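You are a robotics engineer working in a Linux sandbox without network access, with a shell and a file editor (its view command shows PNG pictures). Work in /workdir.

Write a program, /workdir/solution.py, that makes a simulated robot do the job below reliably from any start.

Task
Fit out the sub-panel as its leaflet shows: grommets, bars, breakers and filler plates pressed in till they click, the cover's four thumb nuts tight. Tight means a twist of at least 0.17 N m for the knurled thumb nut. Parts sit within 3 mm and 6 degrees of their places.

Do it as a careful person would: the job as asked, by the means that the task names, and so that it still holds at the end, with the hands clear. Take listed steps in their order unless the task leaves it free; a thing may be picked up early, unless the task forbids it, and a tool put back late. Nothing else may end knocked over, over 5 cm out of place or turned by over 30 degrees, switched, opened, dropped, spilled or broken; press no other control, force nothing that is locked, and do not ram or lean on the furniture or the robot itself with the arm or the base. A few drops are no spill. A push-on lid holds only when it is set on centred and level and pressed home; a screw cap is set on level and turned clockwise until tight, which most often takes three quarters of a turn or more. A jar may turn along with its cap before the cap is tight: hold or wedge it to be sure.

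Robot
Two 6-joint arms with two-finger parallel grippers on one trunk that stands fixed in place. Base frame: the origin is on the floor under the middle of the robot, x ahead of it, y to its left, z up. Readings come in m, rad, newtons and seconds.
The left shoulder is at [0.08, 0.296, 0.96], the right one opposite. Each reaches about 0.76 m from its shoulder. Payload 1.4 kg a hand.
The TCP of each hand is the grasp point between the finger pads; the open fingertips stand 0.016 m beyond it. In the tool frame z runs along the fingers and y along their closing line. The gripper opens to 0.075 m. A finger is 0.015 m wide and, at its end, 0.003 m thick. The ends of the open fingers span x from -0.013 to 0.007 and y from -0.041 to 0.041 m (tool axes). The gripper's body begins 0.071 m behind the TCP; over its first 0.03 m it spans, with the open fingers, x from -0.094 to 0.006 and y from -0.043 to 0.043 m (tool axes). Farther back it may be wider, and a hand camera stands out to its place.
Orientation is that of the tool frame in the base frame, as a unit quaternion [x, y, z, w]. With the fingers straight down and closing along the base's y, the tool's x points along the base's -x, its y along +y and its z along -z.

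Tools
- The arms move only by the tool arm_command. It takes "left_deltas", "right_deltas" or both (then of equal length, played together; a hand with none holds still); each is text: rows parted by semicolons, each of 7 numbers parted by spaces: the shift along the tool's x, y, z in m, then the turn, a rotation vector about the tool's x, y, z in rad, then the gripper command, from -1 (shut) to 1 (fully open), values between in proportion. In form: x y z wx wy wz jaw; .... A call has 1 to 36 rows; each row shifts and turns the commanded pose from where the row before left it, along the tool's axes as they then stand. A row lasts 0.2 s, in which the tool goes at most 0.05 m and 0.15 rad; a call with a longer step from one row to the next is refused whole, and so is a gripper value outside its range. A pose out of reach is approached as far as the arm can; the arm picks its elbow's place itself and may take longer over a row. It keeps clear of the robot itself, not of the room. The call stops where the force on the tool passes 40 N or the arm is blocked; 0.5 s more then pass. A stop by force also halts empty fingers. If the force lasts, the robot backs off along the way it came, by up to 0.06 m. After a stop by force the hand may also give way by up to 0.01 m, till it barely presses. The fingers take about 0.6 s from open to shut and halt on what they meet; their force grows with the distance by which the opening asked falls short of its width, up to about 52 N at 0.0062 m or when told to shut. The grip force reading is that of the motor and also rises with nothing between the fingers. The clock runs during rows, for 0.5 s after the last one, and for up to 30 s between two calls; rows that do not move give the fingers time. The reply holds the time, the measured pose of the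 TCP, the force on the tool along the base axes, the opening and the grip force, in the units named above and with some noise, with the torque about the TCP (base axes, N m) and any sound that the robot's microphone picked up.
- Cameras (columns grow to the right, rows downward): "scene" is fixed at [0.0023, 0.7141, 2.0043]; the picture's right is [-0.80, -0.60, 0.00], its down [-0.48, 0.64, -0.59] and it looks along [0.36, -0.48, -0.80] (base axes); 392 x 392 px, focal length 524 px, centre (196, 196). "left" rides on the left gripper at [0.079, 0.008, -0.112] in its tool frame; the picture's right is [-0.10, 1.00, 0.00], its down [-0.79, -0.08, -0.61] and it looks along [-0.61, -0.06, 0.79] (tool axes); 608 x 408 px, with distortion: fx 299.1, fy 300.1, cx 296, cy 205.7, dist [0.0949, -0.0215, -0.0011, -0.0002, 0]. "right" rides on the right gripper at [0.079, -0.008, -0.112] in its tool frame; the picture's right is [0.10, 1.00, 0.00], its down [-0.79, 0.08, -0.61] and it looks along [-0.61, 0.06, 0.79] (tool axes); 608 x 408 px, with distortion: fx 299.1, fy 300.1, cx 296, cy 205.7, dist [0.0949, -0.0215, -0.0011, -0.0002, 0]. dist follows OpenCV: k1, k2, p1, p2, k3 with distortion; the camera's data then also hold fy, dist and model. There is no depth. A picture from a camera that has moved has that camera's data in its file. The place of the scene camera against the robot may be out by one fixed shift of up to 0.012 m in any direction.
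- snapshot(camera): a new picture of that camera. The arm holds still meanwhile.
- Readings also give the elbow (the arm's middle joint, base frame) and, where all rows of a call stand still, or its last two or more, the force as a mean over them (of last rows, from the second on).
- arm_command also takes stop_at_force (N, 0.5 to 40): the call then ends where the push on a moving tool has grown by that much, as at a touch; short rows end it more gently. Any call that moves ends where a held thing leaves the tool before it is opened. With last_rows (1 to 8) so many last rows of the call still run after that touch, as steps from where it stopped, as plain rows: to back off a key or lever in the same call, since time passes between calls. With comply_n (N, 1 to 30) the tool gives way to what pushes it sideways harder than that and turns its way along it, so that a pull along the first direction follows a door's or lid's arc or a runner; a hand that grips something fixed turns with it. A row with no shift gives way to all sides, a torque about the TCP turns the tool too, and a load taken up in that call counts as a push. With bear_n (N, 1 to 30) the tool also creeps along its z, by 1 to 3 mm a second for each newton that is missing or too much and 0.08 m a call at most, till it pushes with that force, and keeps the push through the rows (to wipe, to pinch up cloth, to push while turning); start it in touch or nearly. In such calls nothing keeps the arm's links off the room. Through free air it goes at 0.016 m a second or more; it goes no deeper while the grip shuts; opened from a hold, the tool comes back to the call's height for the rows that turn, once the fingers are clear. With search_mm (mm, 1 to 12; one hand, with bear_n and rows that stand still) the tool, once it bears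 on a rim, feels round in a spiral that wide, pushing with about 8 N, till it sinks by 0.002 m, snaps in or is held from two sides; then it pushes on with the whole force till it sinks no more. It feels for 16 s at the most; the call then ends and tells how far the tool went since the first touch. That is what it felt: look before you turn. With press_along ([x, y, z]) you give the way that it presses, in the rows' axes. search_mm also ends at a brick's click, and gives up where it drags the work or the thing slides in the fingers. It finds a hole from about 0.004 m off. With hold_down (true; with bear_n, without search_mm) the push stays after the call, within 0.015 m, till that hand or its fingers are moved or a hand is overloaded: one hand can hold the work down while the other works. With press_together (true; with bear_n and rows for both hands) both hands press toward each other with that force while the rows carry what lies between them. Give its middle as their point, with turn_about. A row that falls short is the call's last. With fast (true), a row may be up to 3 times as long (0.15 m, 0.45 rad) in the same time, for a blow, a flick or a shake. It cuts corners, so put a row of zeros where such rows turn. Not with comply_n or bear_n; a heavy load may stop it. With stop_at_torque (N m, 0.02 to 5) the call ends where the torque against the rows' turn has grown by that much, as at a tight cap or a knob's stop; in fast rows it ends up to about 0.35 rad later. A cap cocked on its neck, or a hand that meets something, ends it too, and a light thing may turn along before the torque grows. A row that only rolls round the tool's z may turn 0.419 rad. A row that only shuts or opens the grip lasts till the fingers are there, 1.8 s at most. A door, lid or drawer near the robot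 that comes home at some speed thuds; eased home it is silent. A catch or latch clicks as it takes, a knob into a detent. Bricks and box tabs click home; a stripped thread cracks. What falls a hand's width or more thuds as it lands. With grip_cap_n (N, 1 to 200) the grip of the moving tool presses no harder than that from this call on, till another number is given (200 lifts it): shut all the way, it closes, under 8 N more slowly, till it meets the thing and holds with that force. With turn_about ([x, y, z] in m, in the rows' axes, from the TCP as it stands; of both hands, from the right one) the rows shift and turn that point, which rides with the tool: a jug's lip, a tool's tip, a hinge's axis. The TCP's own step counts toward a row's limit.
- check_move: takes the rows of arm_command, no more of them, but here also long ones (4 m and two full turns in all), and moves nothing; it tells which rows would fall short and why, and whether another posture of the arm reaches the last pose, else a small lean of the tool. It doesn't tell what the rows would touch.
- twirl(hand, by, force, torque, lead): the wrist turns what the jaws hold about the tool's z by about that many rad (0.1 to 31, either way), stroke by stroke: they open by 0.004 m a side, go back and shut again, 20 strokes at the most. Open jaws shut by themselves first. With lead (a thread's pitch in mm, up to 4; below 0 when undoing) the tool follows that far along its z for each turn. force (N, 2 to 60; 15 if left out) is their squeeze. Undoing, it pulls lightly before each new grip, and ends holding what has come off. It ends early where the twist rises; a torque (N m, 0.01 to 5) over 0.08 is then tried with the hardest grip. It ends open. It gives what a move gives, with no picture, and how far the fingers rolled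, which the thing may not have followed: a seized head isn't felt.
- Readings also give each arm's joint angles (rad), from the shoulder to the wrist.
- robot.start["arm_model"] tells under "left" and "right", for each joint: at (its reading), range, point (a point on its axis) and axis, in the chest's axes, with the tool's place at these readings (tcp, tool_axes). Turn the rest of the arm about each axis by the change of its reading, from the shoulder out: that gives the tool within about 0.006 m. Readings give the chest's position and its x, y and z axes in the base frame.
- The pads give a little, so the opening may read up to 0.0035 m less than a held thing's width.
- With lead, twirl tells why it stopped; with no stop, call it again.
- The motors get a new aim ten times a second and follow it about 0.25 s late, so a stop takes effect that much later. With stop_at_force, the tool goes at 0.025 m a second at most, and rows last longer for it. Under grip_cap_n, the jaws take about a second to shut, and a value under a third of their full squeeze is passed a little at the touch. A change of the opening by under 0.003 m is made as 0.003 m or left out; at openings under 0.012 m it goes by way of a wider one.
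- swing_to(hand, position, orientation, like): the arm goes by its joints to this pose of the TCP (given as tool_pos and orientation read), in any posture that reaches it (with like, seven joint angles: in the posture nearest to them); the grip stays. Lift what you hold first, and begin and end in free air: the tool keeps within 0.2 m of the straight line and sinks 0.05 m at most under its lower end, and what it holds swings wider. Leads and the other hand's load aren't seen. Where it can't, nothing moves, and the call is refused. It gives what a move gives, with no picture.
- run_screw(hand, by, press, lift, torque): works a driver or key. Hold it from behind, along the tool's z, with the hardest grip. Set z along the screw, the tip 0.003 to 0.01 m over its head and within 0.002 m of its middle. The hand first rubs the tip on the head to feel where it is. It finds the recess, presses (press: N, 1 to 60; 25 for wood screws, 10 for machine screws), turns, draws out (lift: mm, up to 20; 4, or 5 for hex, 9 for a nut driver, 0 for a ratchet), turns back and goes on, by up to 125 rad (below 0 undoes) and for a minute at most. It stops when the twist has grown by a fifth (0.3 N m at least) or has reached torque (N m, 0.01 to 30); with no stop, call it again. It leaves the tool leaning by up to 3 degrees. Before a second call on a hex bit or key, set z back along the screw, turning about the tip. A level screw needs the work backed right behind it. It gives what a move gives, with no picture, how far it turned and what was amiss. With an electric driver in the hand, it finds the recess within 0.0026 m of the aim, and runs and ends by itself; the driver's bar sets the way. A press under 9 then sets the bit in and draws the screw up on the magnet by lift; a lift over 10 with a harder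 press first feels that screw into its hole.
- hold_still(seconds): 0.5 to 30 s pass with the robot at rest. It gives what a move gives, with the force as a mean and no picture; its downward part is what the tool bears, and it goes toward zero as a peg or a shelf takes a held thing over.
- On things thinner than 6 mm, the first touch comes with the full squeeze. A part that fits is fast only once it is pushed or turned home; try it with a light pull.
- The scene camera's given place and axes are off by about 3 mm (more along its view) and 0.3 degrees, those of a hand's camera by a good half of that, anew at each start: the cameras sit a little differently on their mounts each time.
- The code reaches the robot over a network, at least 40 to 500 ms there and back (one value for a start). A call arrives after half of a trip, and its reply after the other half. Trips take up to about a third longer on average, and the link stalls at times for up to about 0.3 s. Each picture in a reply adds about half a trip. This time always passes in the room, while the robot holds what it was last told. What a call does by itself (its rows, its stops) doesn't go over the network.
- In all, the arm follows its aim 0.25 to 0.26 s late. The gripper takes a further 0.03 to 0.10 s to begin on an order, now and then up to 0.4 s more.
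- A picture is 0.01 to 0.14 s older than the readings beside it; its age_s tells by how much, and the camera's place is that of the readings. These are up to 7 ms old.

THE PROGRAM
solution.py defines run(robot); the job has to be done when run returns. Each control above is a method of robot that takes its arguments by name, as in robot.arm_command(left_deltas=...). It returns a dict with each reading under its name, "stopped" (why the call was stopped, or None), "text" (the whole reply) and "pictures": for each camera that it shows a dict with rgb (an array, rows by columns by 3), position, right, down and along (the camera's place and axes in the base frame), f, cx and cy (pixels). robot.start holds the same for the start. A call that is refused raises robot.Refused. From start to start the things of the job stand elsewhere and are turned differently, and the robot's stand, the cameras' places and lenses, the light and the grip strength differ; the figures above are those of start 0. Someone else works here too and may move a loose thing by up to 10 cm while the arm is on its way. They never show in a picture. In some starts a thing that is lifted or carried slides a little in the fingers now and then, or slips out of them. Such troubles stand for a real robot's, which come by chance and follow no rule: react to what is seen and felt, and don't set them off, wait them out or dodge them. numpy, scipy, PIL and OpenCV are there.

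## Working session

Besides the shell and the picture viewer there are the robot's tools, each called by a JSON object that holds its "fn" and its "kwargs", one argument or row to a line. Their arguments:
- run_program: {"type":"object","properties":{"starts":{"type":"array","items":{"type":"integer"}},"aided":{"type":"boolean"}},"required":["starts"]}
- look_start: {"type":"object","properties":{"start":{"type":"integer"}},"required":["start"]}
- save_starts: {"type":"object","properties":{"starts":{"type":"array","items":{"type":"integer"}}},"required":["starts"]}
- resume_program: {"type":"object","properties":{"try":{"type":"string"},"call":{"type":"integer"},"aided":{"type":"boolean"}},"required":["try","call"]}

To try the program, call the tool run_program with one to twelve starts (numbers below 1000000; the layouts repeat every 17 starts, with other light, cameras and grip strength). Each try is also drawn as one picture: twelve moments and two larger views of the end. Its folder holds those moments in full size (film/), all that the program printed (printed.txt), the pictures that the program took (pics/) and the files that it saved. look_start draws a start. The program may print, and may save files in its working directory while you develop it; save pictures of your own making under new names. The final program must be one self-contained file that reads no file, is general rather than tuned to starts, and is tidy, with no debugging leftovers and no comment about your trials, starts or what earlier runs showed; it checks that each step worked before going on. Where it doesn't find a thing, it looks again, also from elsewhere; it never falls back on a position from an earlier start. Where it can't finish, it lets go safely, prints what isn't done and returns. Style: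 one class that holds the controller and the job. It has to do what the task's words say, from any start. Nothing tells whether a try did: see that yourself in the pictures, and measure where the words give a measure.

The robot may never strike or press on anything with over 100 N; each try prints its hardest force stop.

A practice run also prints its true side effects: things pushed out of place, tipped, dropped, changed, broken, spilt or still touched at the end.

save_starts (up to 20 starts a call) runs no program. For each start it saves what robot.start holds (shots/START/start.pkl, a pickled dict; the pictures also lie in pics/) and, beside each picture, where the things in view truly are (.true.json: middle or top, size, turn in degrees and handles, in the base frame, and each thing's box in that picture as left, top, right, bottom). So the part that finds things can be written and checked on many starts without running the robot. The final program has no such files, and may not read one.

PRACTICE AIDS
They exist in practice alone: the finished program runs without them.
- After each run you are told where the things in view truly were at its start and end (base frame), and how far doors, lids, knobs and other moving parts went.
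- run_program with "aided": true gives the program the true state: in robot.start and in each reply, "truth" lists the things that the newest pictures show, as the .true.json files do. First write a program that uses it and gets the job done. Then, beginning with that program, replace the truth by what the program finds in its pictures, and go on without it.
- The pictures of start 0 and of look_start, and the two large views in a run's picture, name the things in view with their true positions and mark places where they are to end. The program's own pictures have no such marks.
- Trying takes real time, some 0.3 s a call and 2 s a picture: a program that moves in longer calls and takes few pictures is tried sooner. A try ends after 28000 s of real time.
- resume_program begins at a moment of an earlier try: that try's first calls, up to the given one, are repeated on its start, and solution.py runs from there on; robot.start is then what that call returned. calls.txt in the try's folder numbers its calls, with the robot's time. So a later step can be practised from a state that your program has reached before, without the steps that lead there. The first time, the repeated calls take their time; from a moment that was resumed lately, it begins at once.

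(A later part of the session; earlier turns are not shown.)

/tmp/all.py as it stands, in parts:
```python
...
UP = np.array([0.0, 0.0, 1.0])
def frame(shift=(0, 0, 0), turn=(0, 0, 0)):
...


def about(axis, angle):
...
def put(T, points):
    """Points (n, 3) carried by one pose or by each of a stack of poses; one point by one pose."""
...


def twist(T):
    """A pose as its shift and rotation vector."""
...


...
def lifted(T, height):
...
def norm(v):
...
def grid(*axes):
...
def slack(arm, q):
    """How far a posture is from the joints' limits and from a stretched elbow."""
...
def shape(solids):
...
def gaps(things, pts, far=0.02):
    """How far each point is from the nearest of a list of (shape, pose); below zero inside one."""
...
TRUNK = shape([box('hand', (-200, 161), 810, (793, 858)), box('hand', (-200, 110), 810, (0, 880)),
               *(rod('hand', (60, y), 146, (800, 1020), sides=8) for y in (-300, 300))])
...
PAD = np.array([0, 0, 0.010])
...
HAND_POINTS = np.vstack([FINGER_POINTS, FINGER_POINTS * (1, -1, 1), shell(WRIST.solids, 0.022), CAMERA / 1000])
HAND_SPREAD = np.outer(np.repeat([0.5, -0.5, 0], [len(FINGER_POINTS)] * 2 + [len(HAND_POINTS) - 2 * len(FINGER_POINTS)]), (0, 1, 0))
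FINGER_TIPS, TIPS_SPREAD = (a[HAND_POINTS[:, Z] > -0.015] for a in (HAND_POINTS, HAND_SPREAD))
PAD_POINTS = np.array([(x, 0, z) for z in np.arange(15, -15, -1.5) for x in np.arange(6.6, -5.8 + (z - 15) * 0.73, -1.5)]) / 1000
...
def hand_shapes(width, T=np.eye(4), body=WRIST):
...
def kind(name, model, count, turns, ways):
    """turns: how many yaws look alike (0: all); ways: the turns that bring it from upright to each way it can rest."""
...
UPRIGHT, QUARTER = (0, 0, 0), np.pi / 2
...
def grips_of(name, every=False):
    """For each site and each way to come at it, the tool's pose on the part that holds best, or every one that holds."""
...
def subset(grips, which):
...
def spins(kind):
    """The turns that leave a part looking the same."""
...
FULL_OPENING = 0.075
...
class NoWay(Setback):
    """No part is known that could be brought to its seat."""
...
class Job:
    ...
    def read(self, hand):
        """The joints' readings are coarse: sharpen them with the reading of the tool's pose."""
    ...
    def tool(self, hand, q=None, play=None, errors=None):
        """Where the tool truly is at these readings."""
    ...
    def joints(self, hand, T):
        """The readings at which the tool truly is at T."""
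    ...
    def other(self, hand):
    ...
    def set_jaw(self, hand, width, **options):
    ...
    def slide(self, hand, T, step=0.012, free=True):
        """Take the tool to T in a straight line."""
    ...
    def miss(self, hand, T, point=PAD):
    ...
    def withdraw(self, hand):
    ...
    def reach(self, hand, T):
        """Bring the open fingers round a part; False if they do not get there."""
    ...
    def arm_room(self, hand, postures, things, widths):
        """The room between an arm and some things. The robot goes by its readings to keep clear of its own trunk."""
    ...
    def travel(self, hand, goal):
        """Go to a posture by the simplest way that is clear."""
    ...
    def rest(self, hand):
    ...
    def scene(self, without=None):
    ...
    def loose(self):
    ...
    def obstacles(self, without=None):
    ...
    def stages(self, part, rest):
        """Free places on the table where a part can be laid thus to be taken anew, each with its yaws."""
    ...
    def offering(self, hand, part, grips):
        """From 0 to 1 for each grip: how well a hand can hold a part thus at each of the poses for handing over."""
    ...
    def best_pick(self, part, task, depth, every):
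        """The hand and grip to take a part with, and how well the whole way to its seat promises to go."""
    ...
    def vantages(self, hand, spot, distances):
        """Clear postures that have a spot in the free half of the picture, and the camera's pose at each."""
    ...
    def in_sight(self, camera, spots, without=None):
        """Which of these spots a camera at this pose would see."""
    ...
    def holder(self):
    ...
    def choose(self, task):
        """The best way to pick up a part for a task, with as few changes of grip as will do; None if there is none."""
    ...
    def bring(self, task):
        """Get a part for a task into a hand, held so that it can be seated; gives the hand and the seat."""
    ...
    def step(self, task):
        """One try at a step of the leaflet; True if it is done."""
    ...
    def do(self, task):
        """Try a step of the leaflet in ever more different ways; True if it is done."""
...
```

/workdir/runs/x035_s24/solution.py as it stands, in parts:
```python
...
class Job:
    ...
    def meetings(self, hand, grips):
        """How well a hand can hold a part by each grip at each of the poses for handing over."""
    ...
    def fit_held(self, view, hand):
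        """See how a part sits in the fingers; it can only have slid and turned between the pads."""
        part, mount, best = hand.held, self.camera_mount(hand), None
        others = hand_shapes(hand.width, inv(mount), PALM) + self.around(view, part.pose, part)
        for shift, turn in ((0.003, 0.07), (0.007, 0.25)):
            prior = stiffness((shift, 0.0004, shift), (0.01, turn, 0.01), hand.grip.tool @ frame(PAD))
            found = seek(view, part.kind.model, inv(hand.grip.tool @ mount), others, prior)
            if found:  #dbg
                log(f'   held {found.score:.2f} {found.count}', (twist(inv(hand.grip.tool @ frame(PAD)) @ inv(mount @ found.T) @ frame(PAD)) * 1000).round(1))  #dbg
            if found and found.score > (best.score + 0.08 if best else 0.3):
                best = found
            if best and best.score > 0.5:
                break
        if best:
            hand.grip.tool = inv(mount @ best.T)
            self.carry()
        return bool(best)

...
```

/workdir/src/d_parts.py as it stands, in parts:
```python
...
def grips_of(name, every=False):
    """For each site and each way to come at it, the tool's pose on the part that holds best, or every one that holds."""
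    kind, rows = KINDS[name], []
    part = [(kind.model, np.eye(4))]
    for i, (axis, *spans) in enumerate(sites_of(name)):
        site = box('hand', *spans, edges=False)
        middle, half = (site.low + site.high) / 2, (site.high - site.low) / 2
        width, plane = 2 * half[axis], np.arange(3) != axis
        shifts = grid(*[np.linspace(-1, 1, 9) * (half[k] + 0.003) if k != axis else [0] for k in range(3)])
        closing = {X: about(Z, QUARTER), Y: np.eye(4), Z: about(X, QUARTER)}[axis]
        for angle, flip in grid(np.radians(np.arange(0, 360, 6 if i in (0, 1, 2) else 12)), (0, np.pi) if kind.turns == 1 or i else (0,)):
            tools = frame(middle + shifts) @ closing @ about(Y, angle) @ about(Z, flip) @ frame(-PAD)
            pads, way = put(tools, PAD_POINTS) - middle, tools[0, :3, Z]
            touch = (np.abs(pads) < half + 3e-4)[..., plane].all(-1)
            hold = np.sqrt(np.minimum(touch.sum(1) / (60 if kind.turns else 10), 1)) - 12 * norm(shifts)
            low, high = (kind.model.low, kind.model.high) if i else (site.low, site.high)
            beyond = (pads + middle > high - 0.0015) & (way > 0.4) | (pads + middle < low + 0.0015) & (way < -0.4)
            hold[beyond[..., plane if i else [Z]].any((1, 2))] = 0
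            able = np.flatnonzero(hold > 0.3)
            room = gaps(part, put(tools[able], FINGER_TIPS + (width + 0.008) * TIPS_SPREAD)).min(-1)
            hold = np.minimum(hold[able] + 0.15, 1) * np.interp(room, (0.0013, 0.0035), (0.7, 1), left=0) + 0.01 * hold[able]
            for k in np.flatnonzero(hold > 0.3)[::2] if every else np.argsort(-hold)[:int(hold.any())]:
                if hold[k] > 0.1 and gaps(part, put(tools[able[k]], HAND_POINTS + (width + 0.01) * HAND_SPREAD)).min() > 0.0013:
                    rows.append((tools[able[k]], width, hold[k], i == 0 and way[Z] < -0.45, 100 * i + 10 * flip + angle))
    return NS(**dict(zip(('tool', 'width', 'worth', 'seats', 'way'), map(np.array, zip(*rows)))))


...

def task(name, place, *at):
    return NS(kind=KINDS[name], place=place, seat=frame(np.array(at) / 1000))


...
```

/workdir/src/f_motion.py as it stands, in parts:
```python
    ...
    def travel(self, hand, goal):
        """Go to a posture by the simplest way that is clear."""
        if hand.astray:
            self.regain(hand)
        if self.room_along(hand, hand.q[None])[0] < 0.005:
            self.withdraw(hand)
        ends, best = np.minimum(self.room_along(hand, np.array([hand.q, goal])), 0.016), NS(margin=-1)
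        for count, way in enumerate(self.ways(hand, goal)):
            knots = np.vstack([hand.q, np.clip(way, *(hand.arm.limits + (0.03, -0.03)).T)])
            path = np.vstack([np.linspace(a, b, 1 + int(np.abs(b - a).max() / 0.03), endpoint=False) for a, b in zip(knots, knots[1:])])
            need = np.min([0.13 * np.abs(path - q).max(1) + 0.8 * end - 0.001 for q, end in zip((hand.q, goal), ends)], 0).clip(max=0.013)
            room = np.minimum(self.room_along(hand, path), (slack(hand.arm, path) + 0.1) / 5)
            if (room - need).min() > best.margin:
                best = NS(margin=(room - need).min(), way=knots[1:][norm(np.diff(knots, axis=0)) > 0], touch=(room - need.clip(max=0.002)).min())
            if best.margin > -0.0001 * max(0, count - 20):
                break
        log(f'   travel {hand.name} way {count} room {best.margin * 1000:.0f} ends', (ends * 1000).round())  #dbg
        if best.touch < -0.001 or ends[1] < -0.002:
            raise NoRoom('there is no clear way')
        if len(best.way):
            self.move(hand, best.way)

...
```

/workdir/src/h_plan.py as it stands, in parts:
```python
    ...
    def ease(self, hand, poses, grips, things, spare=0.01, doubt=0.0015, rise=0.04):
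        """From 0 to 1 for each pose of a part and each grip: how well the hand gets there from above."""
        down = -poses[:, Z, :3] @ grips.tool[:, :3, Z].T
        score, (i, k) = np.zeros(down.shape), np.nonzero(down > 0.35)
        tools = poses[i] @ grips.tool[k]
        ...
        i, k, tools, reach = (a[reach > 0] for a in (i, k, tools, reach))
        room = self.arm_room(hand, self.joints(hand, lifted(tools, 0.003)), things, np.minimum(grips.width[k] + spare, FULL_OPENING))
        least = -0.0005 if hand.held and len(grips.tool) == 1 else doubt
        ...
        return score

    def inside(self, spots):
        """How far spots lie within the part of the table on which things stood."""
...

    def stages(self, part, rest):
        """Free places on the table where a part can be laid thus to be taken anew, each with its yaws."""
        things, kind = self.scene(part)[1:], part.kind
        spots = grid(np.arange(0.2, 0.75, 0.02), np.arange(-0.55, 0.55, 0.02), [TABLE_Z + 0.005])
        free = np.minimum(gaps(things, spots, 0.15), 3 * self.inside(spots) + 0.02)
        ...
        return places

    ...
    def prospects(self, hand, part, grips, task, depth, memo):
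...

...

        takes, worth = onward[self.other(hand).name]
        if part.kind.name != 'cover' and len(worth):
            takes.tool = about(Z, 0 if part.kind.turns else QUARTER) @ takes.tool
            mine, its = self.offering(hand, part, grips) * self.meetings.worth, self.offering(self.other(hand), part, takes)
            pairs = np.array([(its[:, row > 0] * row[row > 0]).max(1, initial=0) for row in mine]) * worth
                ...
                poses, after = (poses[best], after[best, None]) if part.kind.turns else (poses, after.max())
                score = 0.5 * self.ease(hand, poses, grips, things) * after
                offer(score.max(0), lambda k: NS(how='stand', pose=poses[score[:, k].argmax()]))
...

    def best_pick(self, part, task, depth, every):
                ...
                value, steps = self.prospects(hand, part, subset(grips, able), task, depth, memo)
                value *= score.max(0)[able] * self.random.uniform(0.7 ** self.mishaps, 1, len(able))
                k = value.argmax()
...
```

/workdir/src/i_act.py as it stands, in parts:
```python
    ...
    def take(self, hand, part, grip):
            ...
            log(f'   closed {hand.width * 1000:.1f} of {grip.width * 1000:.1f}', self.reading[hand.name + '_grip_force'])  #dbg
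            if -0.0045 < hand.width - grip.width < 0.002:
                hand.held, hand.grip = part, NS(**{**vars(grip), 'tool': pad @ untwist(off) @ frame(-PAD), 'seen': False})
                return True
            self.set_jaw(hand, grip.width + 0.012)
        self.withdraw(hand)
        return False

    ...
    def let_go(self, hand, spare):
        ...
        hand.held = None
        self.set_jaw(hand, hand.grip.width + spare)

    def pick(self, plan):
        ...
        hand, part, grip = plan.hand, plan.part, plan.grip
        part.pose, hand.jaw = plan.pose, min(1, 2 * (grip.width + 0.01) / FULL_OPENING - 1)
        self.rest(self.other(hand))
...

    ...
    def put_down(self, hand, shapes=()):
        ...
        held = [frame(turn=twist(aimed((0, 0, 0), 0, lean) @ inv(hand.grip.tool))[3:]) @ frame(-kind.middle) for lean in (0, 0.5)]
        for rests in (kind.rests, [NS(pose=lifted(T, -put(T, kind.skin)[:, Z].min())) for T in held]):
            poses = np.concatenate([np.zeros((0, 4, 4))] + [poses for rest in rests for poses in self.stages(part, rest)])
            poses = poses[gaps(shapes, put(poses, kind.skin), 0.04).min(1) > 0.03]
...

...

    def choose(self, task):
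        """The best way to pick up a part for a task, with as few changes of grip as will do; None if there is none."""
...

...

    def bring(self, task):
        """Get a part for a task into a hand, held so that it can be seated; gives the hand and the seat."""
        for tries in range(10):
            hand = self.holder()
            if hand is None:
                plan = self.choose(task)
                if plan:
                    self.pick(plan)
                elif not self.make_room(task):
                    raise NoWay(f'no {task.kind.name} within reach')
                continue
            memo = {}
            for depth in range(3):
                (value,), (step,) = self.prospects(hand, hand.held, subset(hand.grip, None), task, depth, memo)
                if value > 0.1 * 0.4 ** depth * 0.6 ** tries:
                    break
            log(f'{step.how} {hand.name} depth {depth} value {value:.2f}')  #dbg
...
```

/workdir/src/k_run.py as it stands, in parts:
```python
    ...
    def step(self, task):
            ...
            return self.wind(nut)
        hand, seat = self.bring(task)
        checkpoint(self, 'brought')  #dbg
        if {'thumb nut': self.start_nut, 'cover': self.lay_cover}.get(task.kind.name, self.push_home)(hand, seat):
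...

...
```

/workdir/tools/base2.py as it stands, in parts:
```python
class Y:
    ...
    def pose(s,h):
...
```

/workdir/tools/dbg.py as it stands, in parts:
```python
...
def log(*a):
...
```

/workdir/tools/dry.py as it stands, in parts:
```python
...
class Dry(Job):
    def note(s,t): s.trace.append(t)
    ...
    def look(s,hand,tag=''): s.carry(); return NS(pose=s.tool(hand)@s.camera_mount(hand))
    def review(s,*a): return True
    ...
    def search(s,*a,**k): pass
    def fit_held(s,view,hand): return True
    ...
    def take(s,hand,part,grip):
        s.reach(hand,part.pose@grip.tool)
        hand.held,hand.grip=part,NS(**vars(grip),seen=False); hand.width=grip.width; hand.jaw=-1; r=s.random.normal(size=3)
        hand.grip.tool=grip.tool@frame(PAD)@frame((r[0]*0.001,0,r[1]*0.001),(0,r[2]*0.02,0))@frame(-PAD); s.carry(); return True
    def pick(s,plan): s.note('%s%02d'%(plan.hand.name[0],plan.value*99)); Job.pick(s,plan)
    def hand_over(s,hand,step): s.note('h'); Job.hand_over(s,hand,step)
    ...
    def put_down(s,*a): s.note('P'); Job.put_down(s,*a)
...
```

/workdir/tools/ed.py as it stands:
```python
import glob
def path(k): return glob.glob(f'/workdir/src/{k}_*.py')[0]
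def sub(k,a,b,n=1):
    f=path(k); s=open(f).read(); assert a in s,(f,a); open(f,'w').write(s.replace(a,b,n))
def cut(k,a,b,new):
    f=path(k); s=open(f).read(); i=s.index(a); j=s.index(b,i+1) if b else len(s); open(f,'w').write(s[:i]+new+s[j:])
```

```bash
cd /workdir/tools; cat > /tmp/e.py <<'E'
from ed import *
# grips get an extra opening
sub('d',"rows.append((tools[able[k]], width, hold[k],","rows.append((tools[able[k]], width, 0.0, hold[k],")
sub('d',"('tool', 'width', 'worth', 'seats', 'way')","('tool', 'width', 'extra', 'worth', 'seats', 'way')")
sub('h',"np.minimum(grips.width[k] + spare, FULL_OPENING))","np.minimum((grips.width + grips.extra)[k] + spare, FULL_OPENING))")
sub('i',"if -0.0045 < hand.width - grip.width < 0.002:","if -0.0045 < hand.width - grip.width < 0.002 + 1.5 * grip.extra:")
sub('i',"            self.set_jaw(hand, grip.width + 0.012)\n        self.withdraw","            self.set_jaw(hand, max(hand.width, grip.width + grip.extra) + 0.012)\n        self.withdraw")
sub('i',"        self.set_jaw(hand, hand.grip.width + spare)","        self.set_jaw(hand, hand.grip.width + hand.grip.extra + spare)")
sub('i',"min(1, 2 * (grip.width + 0.01) / FULL_OPENING - 1)","min(1, 2 * (grip.width + grip.extra + 0.01) / FULL_OPENING - 1)")
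sub('i',"        self.withdraw(hand)\n        self.fit_held(self.look(hand, 'held'), hand)","        self.withdraw(hand)\n        if not grip.extra:\n            self.fit_held(self.look(hand, 'held'), hand)")
sub('i',"            hand.grip.tool = ","            hand.grip.tool = ") if False else None
sub('i',"'seen': False})","'seen': False, 'lay': part.pose})")
sub('i',"        for rests in (kind.rests, [NS(pose=lifted(T, -put(T, kind.skin)[:, Z].min())) for T in held]):\n            poses = np.concatenate([np.zeros((0, 4, 4))] + [poses for rest in rests for poses in self.stages(part, rest)])",
"""        lay = frame(turn=twist(hand.grip.lay)[3:]) @ frame(-kind.middle)
        for rests in ([lay] if hand.grip.extra else [rest.pose for rest in kind.rests], held):
            rests = [NS(pose=lifted(T, -put(T, kind.skin)[:, Z].min())) for T in rests]
            poses = np.concatenate([np.zeros((0, 4, 4))] + [poses for rest in rests for poses in self.stages(part, rest)])""")
sub('h',"        things, kind = self.scene(part)[1:], part.kind\n","        things, kind = self.scene(part)[1:] + [(TRUNK, frame((0.02, 0, -0.06)))], part.kind\n")
sub('h',"        takes, worth = onward[self.other(hand).name]\n","        takes, worth = onward[self.other(hand).name]\n")
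sub('h',"self.offering(hand, part, grips) * self.meetings.worth,","self.offering(hand, part, grips) * self.varied(self.meetings.worth),")
sub('h',"score = 0.5 * self.ease(hand, poses, grips, things) * after","score = 0.5 * self.ease(hand, poses, grips, things) * self.varied(after)")
sub('h',"value *= score.max(0)[able] * self.random.uniform(0.7 ** self.mishaps, 1, len(able))","value *= self.varied(score.max(0)[able])")
sub('h',"    def inside(self, spots):",'''    def varied(self, scores):
        """The more has gone wrong, the more a choice is left to chance."""
        return scores * self.random.uniform(0.7 ** self.mishaps, 1, np.shape(scores))

    def inside(self, spots):''')
# choose / free
cut('i',"    def choose(self, task):","    def bring(self, task):",'''    def choose(self, task, parts):
        """The best way to pick up one of some parts for a task, with as few changes of grip as will do."""
        plan = NS(value=0, ease=0)
        for every, depth, enough in ((False, 0, 0.3), (False, 1, 0.1), (False, 2, 0.02), (True, 1, 0.02), (True, 2, 0)):
            plan = max([plan] + [self.best_pick(part, task, depth, every) for part in parts], key=lambda plan: plan.value)
            if plan.value > enough:
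                break
        if plan.value: log(f'pick {task.kind.name} {plan.hand.name} depth {depth} value {plan.value:.2f} then {plan.step.how} ease {plan.ease:.2f}', put(plan.pose, task.kind.middle).round(3))  #dbg
        return plan

''')
cut('i',"    def bring(self, task):","            memo = {}",'''    def bring(self, task):
        """Get a part for a task into a hand, held so that it can be seated; gives the hand and the seat."""
        for tries in range(16):
            hand = self.holder()
            if hand is None:
                parts = [part for part in self.loose() if part.kind is task.kind]
                plan = self.choose(task, parts)
                if plan.ease > 0.15 or not self.free(parts, task):
                    if not plan.value:
                        raise NoWay(f'no {task.kind.name} within reach')
                    self.pick(plan)
                continue
            if hand.held.kind is not task.kind or hand.grip.extra:
                self.put_down(hand)
                continue
''')
open('/workdir/src/i_free.py','w').write('''
    # ------------------------------------------------------------ freeing a part that no hand can take as it lies

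    def square_pick(self, part):
        return self.best_pick(part, None, 0, False)

    def rough_pick(self, part, count=9000):
        """A grip that meets its faces askew, which is good enough to lay a part elsewhere."""
        grips, own, best = grips_of(part.kind.name, True), [(part.kind.model, np.eye(4))], NS(value=0)
        grips, skew = subset(grips, self.random.integers(len(grips.tool), size=count)), self.random.uniform(-1, 1, (count, 3))
        skew *= (0.4, 0, 0.45)
        grips.tool = self.random.choice(spins(part.kind), count) @ grips.tool @ frame(PAD, skew) @ frame(-PAD)
        grips.extra, grips.worth = 0.018 * norm(skew), grips.worth * (1 - norm(skew) / 0.6).clip(0)
        for hand in self.hands:
            ease = self.ease(hand, part.pose[None], grips, self.obstacles(part))[0]
            for k in np.argsort(-ease * grips.worth)[:300]:
                grip = subset(grips, k)
                pads = PAD_POINTS + np.multiply.outer((-0.5, 0.5), [(0, grip.width - 0.004, 0)]) - 0.0015 * UP
                opened = HAND_POINTS + min(grip.width + grip.extra + 0.01, FULL_OPENING) * HAND_SPREAD
                if (ease[k] * grip.worth > max(best.value, 0.05) and (gaps(own, put(grip.tool, pads)) < 0).sum(1).min() > 5
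                        and gaps(own, put(grip.tool, opened)).min() > 0.002):
                    best = NS(value=ease[k] * grip.worth, hand=hand, part=part, grip=grip, ease=ease[k], pose=part.pose)
        return best

    def outlets(self, part):
        """Headings and lengths of the clear straight ways that bring a part to where it can be taken."""
        things, grips, skin = self.obstacles(part), grips_of(part.kind.name), put(part.pose, part.kind.skin)
        least, lengths = min(gaps(things[1:], skin).min(), 0.006) - 0.002, np.arange(0.01, 0.28, 0.01)
        for heading in twist(self.panel)[5] + np.radians(np.arange(0, 360, 22.5)):
            shifts = np.outer(lengths, about(Z, heading)[:3, X])
            clear = (gaps(things[1:], skin + shifts[:, None]).min(1) > least) & (self.inside(skin.mean(0) + shifts) > -0.04)
            for i in range(1, np.cumprod(clear).sum(), 2):
                poses = frame(shifts[i]) @ part.pose @ spins(part.kind)[::1 if part.kind.turns else 3]
                if any(self.ease(hand, poses, grips, things).max() > 0.45 for hand in self.hands):
                    yield heading, lengths[i] + 0.01 * clear[min(i + 1, len(clear) - 1)]
                    break

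    def pushers(self, sticks):
        """What can push: each hand's fingertips, or else the end of a stick that it can pick up."""
        for hand in self.hands:
            for width in () if sticks else (0, 0.011):
                yield NS(hand=hand, width=width, points=FINGER_TIPS + width * TIPS_SPREAD, mount=np.eye(4), ease=1, pick=None)
            for stick in sticks:
                grips, poses = grips_of(stick.kind.name, True), stick.pose @ spins(stick.kind)
                grips = subset(grips, put(grips.tool, PAD)[:, X] > 0.033)
                ease = self.ease(hand, poses, grips, self.obstacles(stick))
                able = np.argsort(-ease.max(0) * grips.worth)[:np.count_nonzero(ease.max(0) > 0.3)]
                for k in able[np.unique(grips.way[able], return_index=True)[1]]:
                    pick = NS(hand=hand, part=stick, grip=subset(grips, k), ease=ease[:, k].max(), pose=poses[ease[:, k].argmax()])
                    yield NS(hand=hand, width=grips.width[k], points=put(STICK, stick.kind.skin), mount=STICK @ grips.tool[k],
                             ease=pick.ease * grips.worth[k], pick=pick)

    def best_push(self, part, sticks=()):
        """The stroke that promises best to push a part to where it can be taken."""
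        best, outlets, skin, fronts = NS(value=0), list(self.outlets(part)), put(part.pose, part.kind.skin), {}
        for pusher in self.pushers(sticks) if outlets else ():
            hand, key = pusher.hand, pusher.points.tobytes()
            things = [thing for thing in self.obstacles(part) if not (pusher.pick and thing[1] is pusher.pick.part.pose)]
            fronts[key] = fronts.get(key) or pushing_poses(pusher.points, np.ptp(skin[:, Z]))
            for heading, length in outlets:
                way, middle = about(Z, heading)[:3, X], put(part.pose, part.kind.middle)
                behind = middle + way * (((skin - middle) @ way).min() - 0.006)
                poses = frame((*behind[:2], skin[:, Z].min())) @ about(Z, heading) @ fronts[key][0]
                score = self.varied(fronts[key][1]) * pusher.ease * 0.1 / (0.1 + length)
                for run in np.linspace(0, length + 0.006, 2 + int(length / 0.02)):
                    poses, score = poses[score > best.value], score[score > best.value]
                    moved = frame(way * run) @ poses
                    postures = self.joints(hand, moved @ pusher.mount)
                    cap = np.sqrt(np.minimum(slack(hand.arm, postures) / 0.25, 1).clip(0)) * (moved[:, Z, :3] @ pusher.mount[:3, Z] < -0.2)
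                    if not cap.any():
                        break
                    room = np.minimum(self.arm_room(hand, postures[cap > 0], things, pusher.width),
                                      gaps(things, put(moved[cap > 0], pusher.points)).min(1))
                    cap[cap > 0] *= np.interp(room, (0.0005, 0.003, 0.006), (0, 0.7, 1))
                    score = np.minimum(score, cap * pusher.ease * 0.1 / (0.1 + length))
                    share = (run / (length + 0.006)) ** 0.7 * (run > min(length, 0.03))
                    if score.max() * share > best.value:
                        best = NS(**vars(pusher), value=score.max() * share, part=part, start=poses[score.argmax()], shift=way * run)
        return best

    def swept(self, plan):
        """The shapes for which a plan needs room."""
        if not hasattr(plan, 'shift'):
            return hand_shapes(plan.grip.width + plan.grip.extra + 0.01, plan.pose @ plan.grip.tool)
        shapes = self.swept(plan.pick) if plan.pick else []
        for move in frame(np.linspace(0, plan.shift, 2 + int(norm(plan.shift) / 0.015))):
            shapes += hand_shapes(plan.width, move @ plan.start @ plan.mount) + [(plan.part.kind.model, move @ plan.part.pose)]
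        return shapes

    def push(self, plan):
        """Look closely at a part, push it along and look for it again."""
        hand, part, spot = plan.hand, plan.part, put(plan.part.pose, plan.part.kind.middle)
        log(f'PUSH {part.kind.name} {hand.name} value {plan.value:.2f}', spot.round(3), plan.shift.round(3), 'stick' if plan.pick else plan.width)  #dbg
        self.rest(self.other(hand))
        postures, cameras = self.vantages(hand, spot, (0.08, 0.14, 0.22))
        views = [self.in_sight(camera, put(part.pose, part.kind.few[:, :3]), part).mean() / norm(camera[:3, 3] - spot) for camera in cameras]
        if any(views):
            hand.jaw = -1
            self.travel(hand, postures[np.argmax(views)])
            view = self.look(hand, 'push')
            if not self.review(view, part):
                return self.search(2, spot, [view])
        start, mount = frame((put(part.pose, part.kind.middle) - spot) * (1, 1, 0)) @ plan.start, plan.mount
        if plan.pick:
            self.pick(plan.pick)
            if not hand.held:
                return
            mount = STICK @ hand.grip.tool
        else:
            self.set_jaw(hand, plan.width)
        if self.reach(hand, start @ mount):
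            for shift in np.linspace(0, plan.shift, 2 + int(norm(plan.shift) / 0.015))[1:]:
                self.slide(hand, frame(shift) @ start @ mount, 0.005)
                log('   pushed', (self.miss(hand, frame(shift) @ start @ mount) * 1000).round(1))  #dbg
                if norm(self.miss(hand, frame(shift) @ start @ mount)) > 0.012:
                    break
            part.pose = frame(shift * (1 - 0.006 / norm(shift))) @ part.pose
        self.withdraw(hand)
        if hand.held:
            self.put_down(hand, [(part.kind.model, part.pose)])
        self.forget(part)
        self.search(3, put(part.pose, part.kind.middle))

    def set_aside(self, plan, shapes=()):
        """Pick up a part as planned and lay it somewhere clear of these shapes."""
        log('ASIDE', plan.part.kind.name, plan.hand.name, f'value {plan.value:.2f} extra {plan.grip.extra * 1000:.0f}', put(plan.pose, plan.part.kind.middle).round(3))  #dbg
        self.pick(plan)
        if self.holder():
            self.put_down(self.holder(), shapes)

    def alone(self, planner, part, *more):
        """A plan made as if no other parts lay about."""
        known, self.parts = self.parts, [part, *more, *(other for other in self.parts if other.fitted)]
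        plan, self.parts = planner(part), known
        return plan

    def make_room(self, plan):
        """Move one of the parts that are in the way of a plan; False if none can be moved."""
        shapes, used = self.swept(plan), (plan.part, getattr(plan, 'pick', None) and plan.pick.part)
        others = [part for part in self.loose() if not any(part is own for own in used)]
        rooms = [gaps(shapes, put(part.pose, part.kind.skin)).min() for part in others]
        for i in np.argsort(rooms)[:np.count_nonzero(np.less(rooms, 0.008))]:
            for planner in (self.square_pick, self.rough_pick):
                aside = planner(others[i])
                if aside.value > 0.05:
                    self.set_aside(aside, shapes)
                    return True
        return False

    def free(self, parts, task=None):
        """Take one step toward getting at one of these parts, by the simplest means; False if none is of use."""
        sticks = [part for part in self.loose() if part.kind.name.endswith('bar') and not any(part is own for own in parts)]
        for part in parts if task else ():
            plan = self.alone(lambda part: self.choose(task, [part]), part)
            if plan.ease > 0.3 and self.make_room(plan):
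                return True
        means = [(self.rough_pick, self.set_aside, []), (self.best_push, self.push, [])]
        for planner, act, more in means + [(lambda part: self.best_push(part, sticks), self.push, sticks)] * bool(sticks):
            plan = max(map(planner, parts), key=lambda plan: plan.value, default=NS(value=0))
            if plan.value:
                act(plan)
                return True
            if any(plan.value and self.make_room(plan) for plan in (self.alone(planner, part, *more) for part in parts)):
                return True
        return False

    def gather(self):
        """Fetch the parts that lie out of reach while there is still a loose bar to do it with."""
        for _ in range(12):
            if self.holder() or not self.free([part for part in self.loose() if not self.alone(self.square_pick, part).value]):
                break
''')
sub('d',"def task(name, place",'''# A bar serves as a stick when it is held by its +x end; in the stick's frame, as in the tool's, z runs to the tip.
STICK = about(Y, QUARTER)


def pushing_poses(points, height):
    """Poses at which the tip of a thing with these points pushes along x at the origin, and how well its front suits."""
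    yaw, pitch, roll = np.radians(grid(np.arange(0, 360, 90), np.arange(-60, 61, 10), np.arange(-60, 61, 5))).T
    poses = np.concatenate([about(Z, yaw + np.radians(more)) @ about(X, roll) @ about(Y, np.pi + pitch) for more in (0, -7, 7)])
    P = put(poses, points)
    above = P[..., Z] - P[..., Z].min(1, keepdims=True)
    lead, foot = (np.where(above < band, P[..., X], -9) for band in (height - 0.006, 0.003))
    front = lead > lead.max(1, keepdims=True) - 0.0015
    left, right = np.where(front, P[..., Y], -9).max(1), np.where(front, P[..., Y], 9).min(1)
    able = (left - right > 0.007) & (lead.max(1) - foot.max(1) < 0.005)
    shifts = [np.c_[-lead.max(1), (left - right - 0.007) * side / 2 - (left + right) / 2, 0.0065 - P[..., Z].min(1)] for side in (0, -0.7, 0.7)]
    suits = np.outer((1, 0.6, 0.6), np.minimum(left - right, 0.018)[able] / 0.018)
    return np.concatenate([(frame(shift) @ poses)[able] for shift in shifts]), suits.ravel()


def task(name, place''')
sub('k',"        hand, seat = self.bring(task)\n","        if task.kind.name == 'neutral bar':\n            self.gather()\n        hand, seat = self.bring(task)\n")
E
PYTHONPATH=. python3 /tmp/e.py; python3 - <<'E'
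s=open('dry.py').read()
s=s.replace("NS(**vars(grip),seen=False)","NS(**vars(grip),seen=False,lay=part.pose)")
s=s.replace("    def pick(s,plan): s.note('%s%02d'%(plan.hand.name[0],plan.value*99)); Job.pick(s,plan)",
"""    def pick(s,plan): s.note('%s%02d%s'%(plan.hand.name[0],getattr(plan,'value',0)*99,'~' if plan.grip.extra else '')); Job.pick(s,plan)
    def forget(s,part): pass
    def push(s,plan): s.note('<%s %s%s %.2f %s>'%(plan.part.kind.name[-4:],plan.hand.name[0],' stick' if plan.pick else int(plan.width*1000),plan.value,(plan.shift[:2]*1000).round())); Job.push(s,plan)""")
open('dry.py','w').write(s)
E
./par dry.py "[123,17,30]" "[131]"
```

```text
123 95s 177MB 0:l78 1:r55 2:l17sr78 3:l46h 4:l46h 5:l34h 6:l41 7:l28h 8:l14h 9:l14hh 10:r04hh 11:r02sFAIL(there is no  [[0.16, -0.1]]) 12:r99~Psr94~Psr96~Psr98~Psr97~Psr96~Psr94~Psr98~Psr92~Psr93~Psr93~Psr95~Psr97~Psr94~Psr93~Psr96~PsFAIL(the part was [[0.4, -0.37]]) 13:l99a240/0 14:r91a231/6 15:r96a240/0 16:l40a225/12 17:l35 18:l40sr87
17 35s 215MB 0:r65 1:r73 2:<mmet l stick 0.11 [ 0. 39.]>l00Ps<mmet l stick 0.39 [-36.  89.]>l00Psl06sr78 3:l41h 4:l41 5:l55 6:l30 7:l25h 8:l13h 9:r30 10:l12h 11:l02sl16h 12:r38sr77 13:l98a231/6 14:r85a99/42 15:r85a240/6 16:l75a69/48 17:r33 18:l35sr70
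30 26s 215MB 0:r78 1:l72 2:r55 3:l39~Psl12h 4:l41h 5:l24h 6:l20h 7:l29h 8:r11h 9:l34 10:l14h 11:l12h 12:r97 13:l99a240/6 14:r96a153/18 15:r99a240/0 16:l89a117/36 17:l26sr52 18:l44sr87
131 158s 430MB 0:r78 1:l77 2:r66 3:l20~Ps< nut r11 0.34 [ -1. -96.]>< nut l11 0.18 [  3. 236.]>< nut l stick 0.28 [  -2. -196.]>l00Psl23h 4:l34h 5:l33h 6:l24h 7:l40h 8:r24sr51 9:l16h 10:l23h 11:l16sr47 12:r99 13:r99a240/0 14:r99a237/0 15:r89a240/0 16:l96a216/12 17:r54 18:<late l11 0.05 [ 1. 59.]>FAIL(no filler pl [[0.18, -0.01]])
```

```bash
cd /workdir; wc -l src/*; cat tools/ed.py
```

```text
   170 src/a_geom.py
   313 src/b_vision.py
    87 src/c_models.py
   175 src/d_parts.py
   166 src/e_job.py
   222 src/f_motion.py
   181 src/g_find.py
   139 src/h_plan.py
   293 src/i_act.py
   171 src/i_free.py
   209 src/j_seat.py
    85 src/k_run.py
  2211 total
import glob
def path(k): return glob.glob(f'/workdir/src/{k}_*.py')[0]
def sub(k,a,b,n=1):
    f=path(k); s=open(f).read(); assert a in s,(f,a); open(f,'w').write(s.replace(a,b,n))
def cut(k,a,b,new):
    f=path(k); s=open(f).read(); i=s.index(a); j=s.index(b,i+1) if b else len(s); open(f,'w').write(s[:i]+new+s[j:])
```

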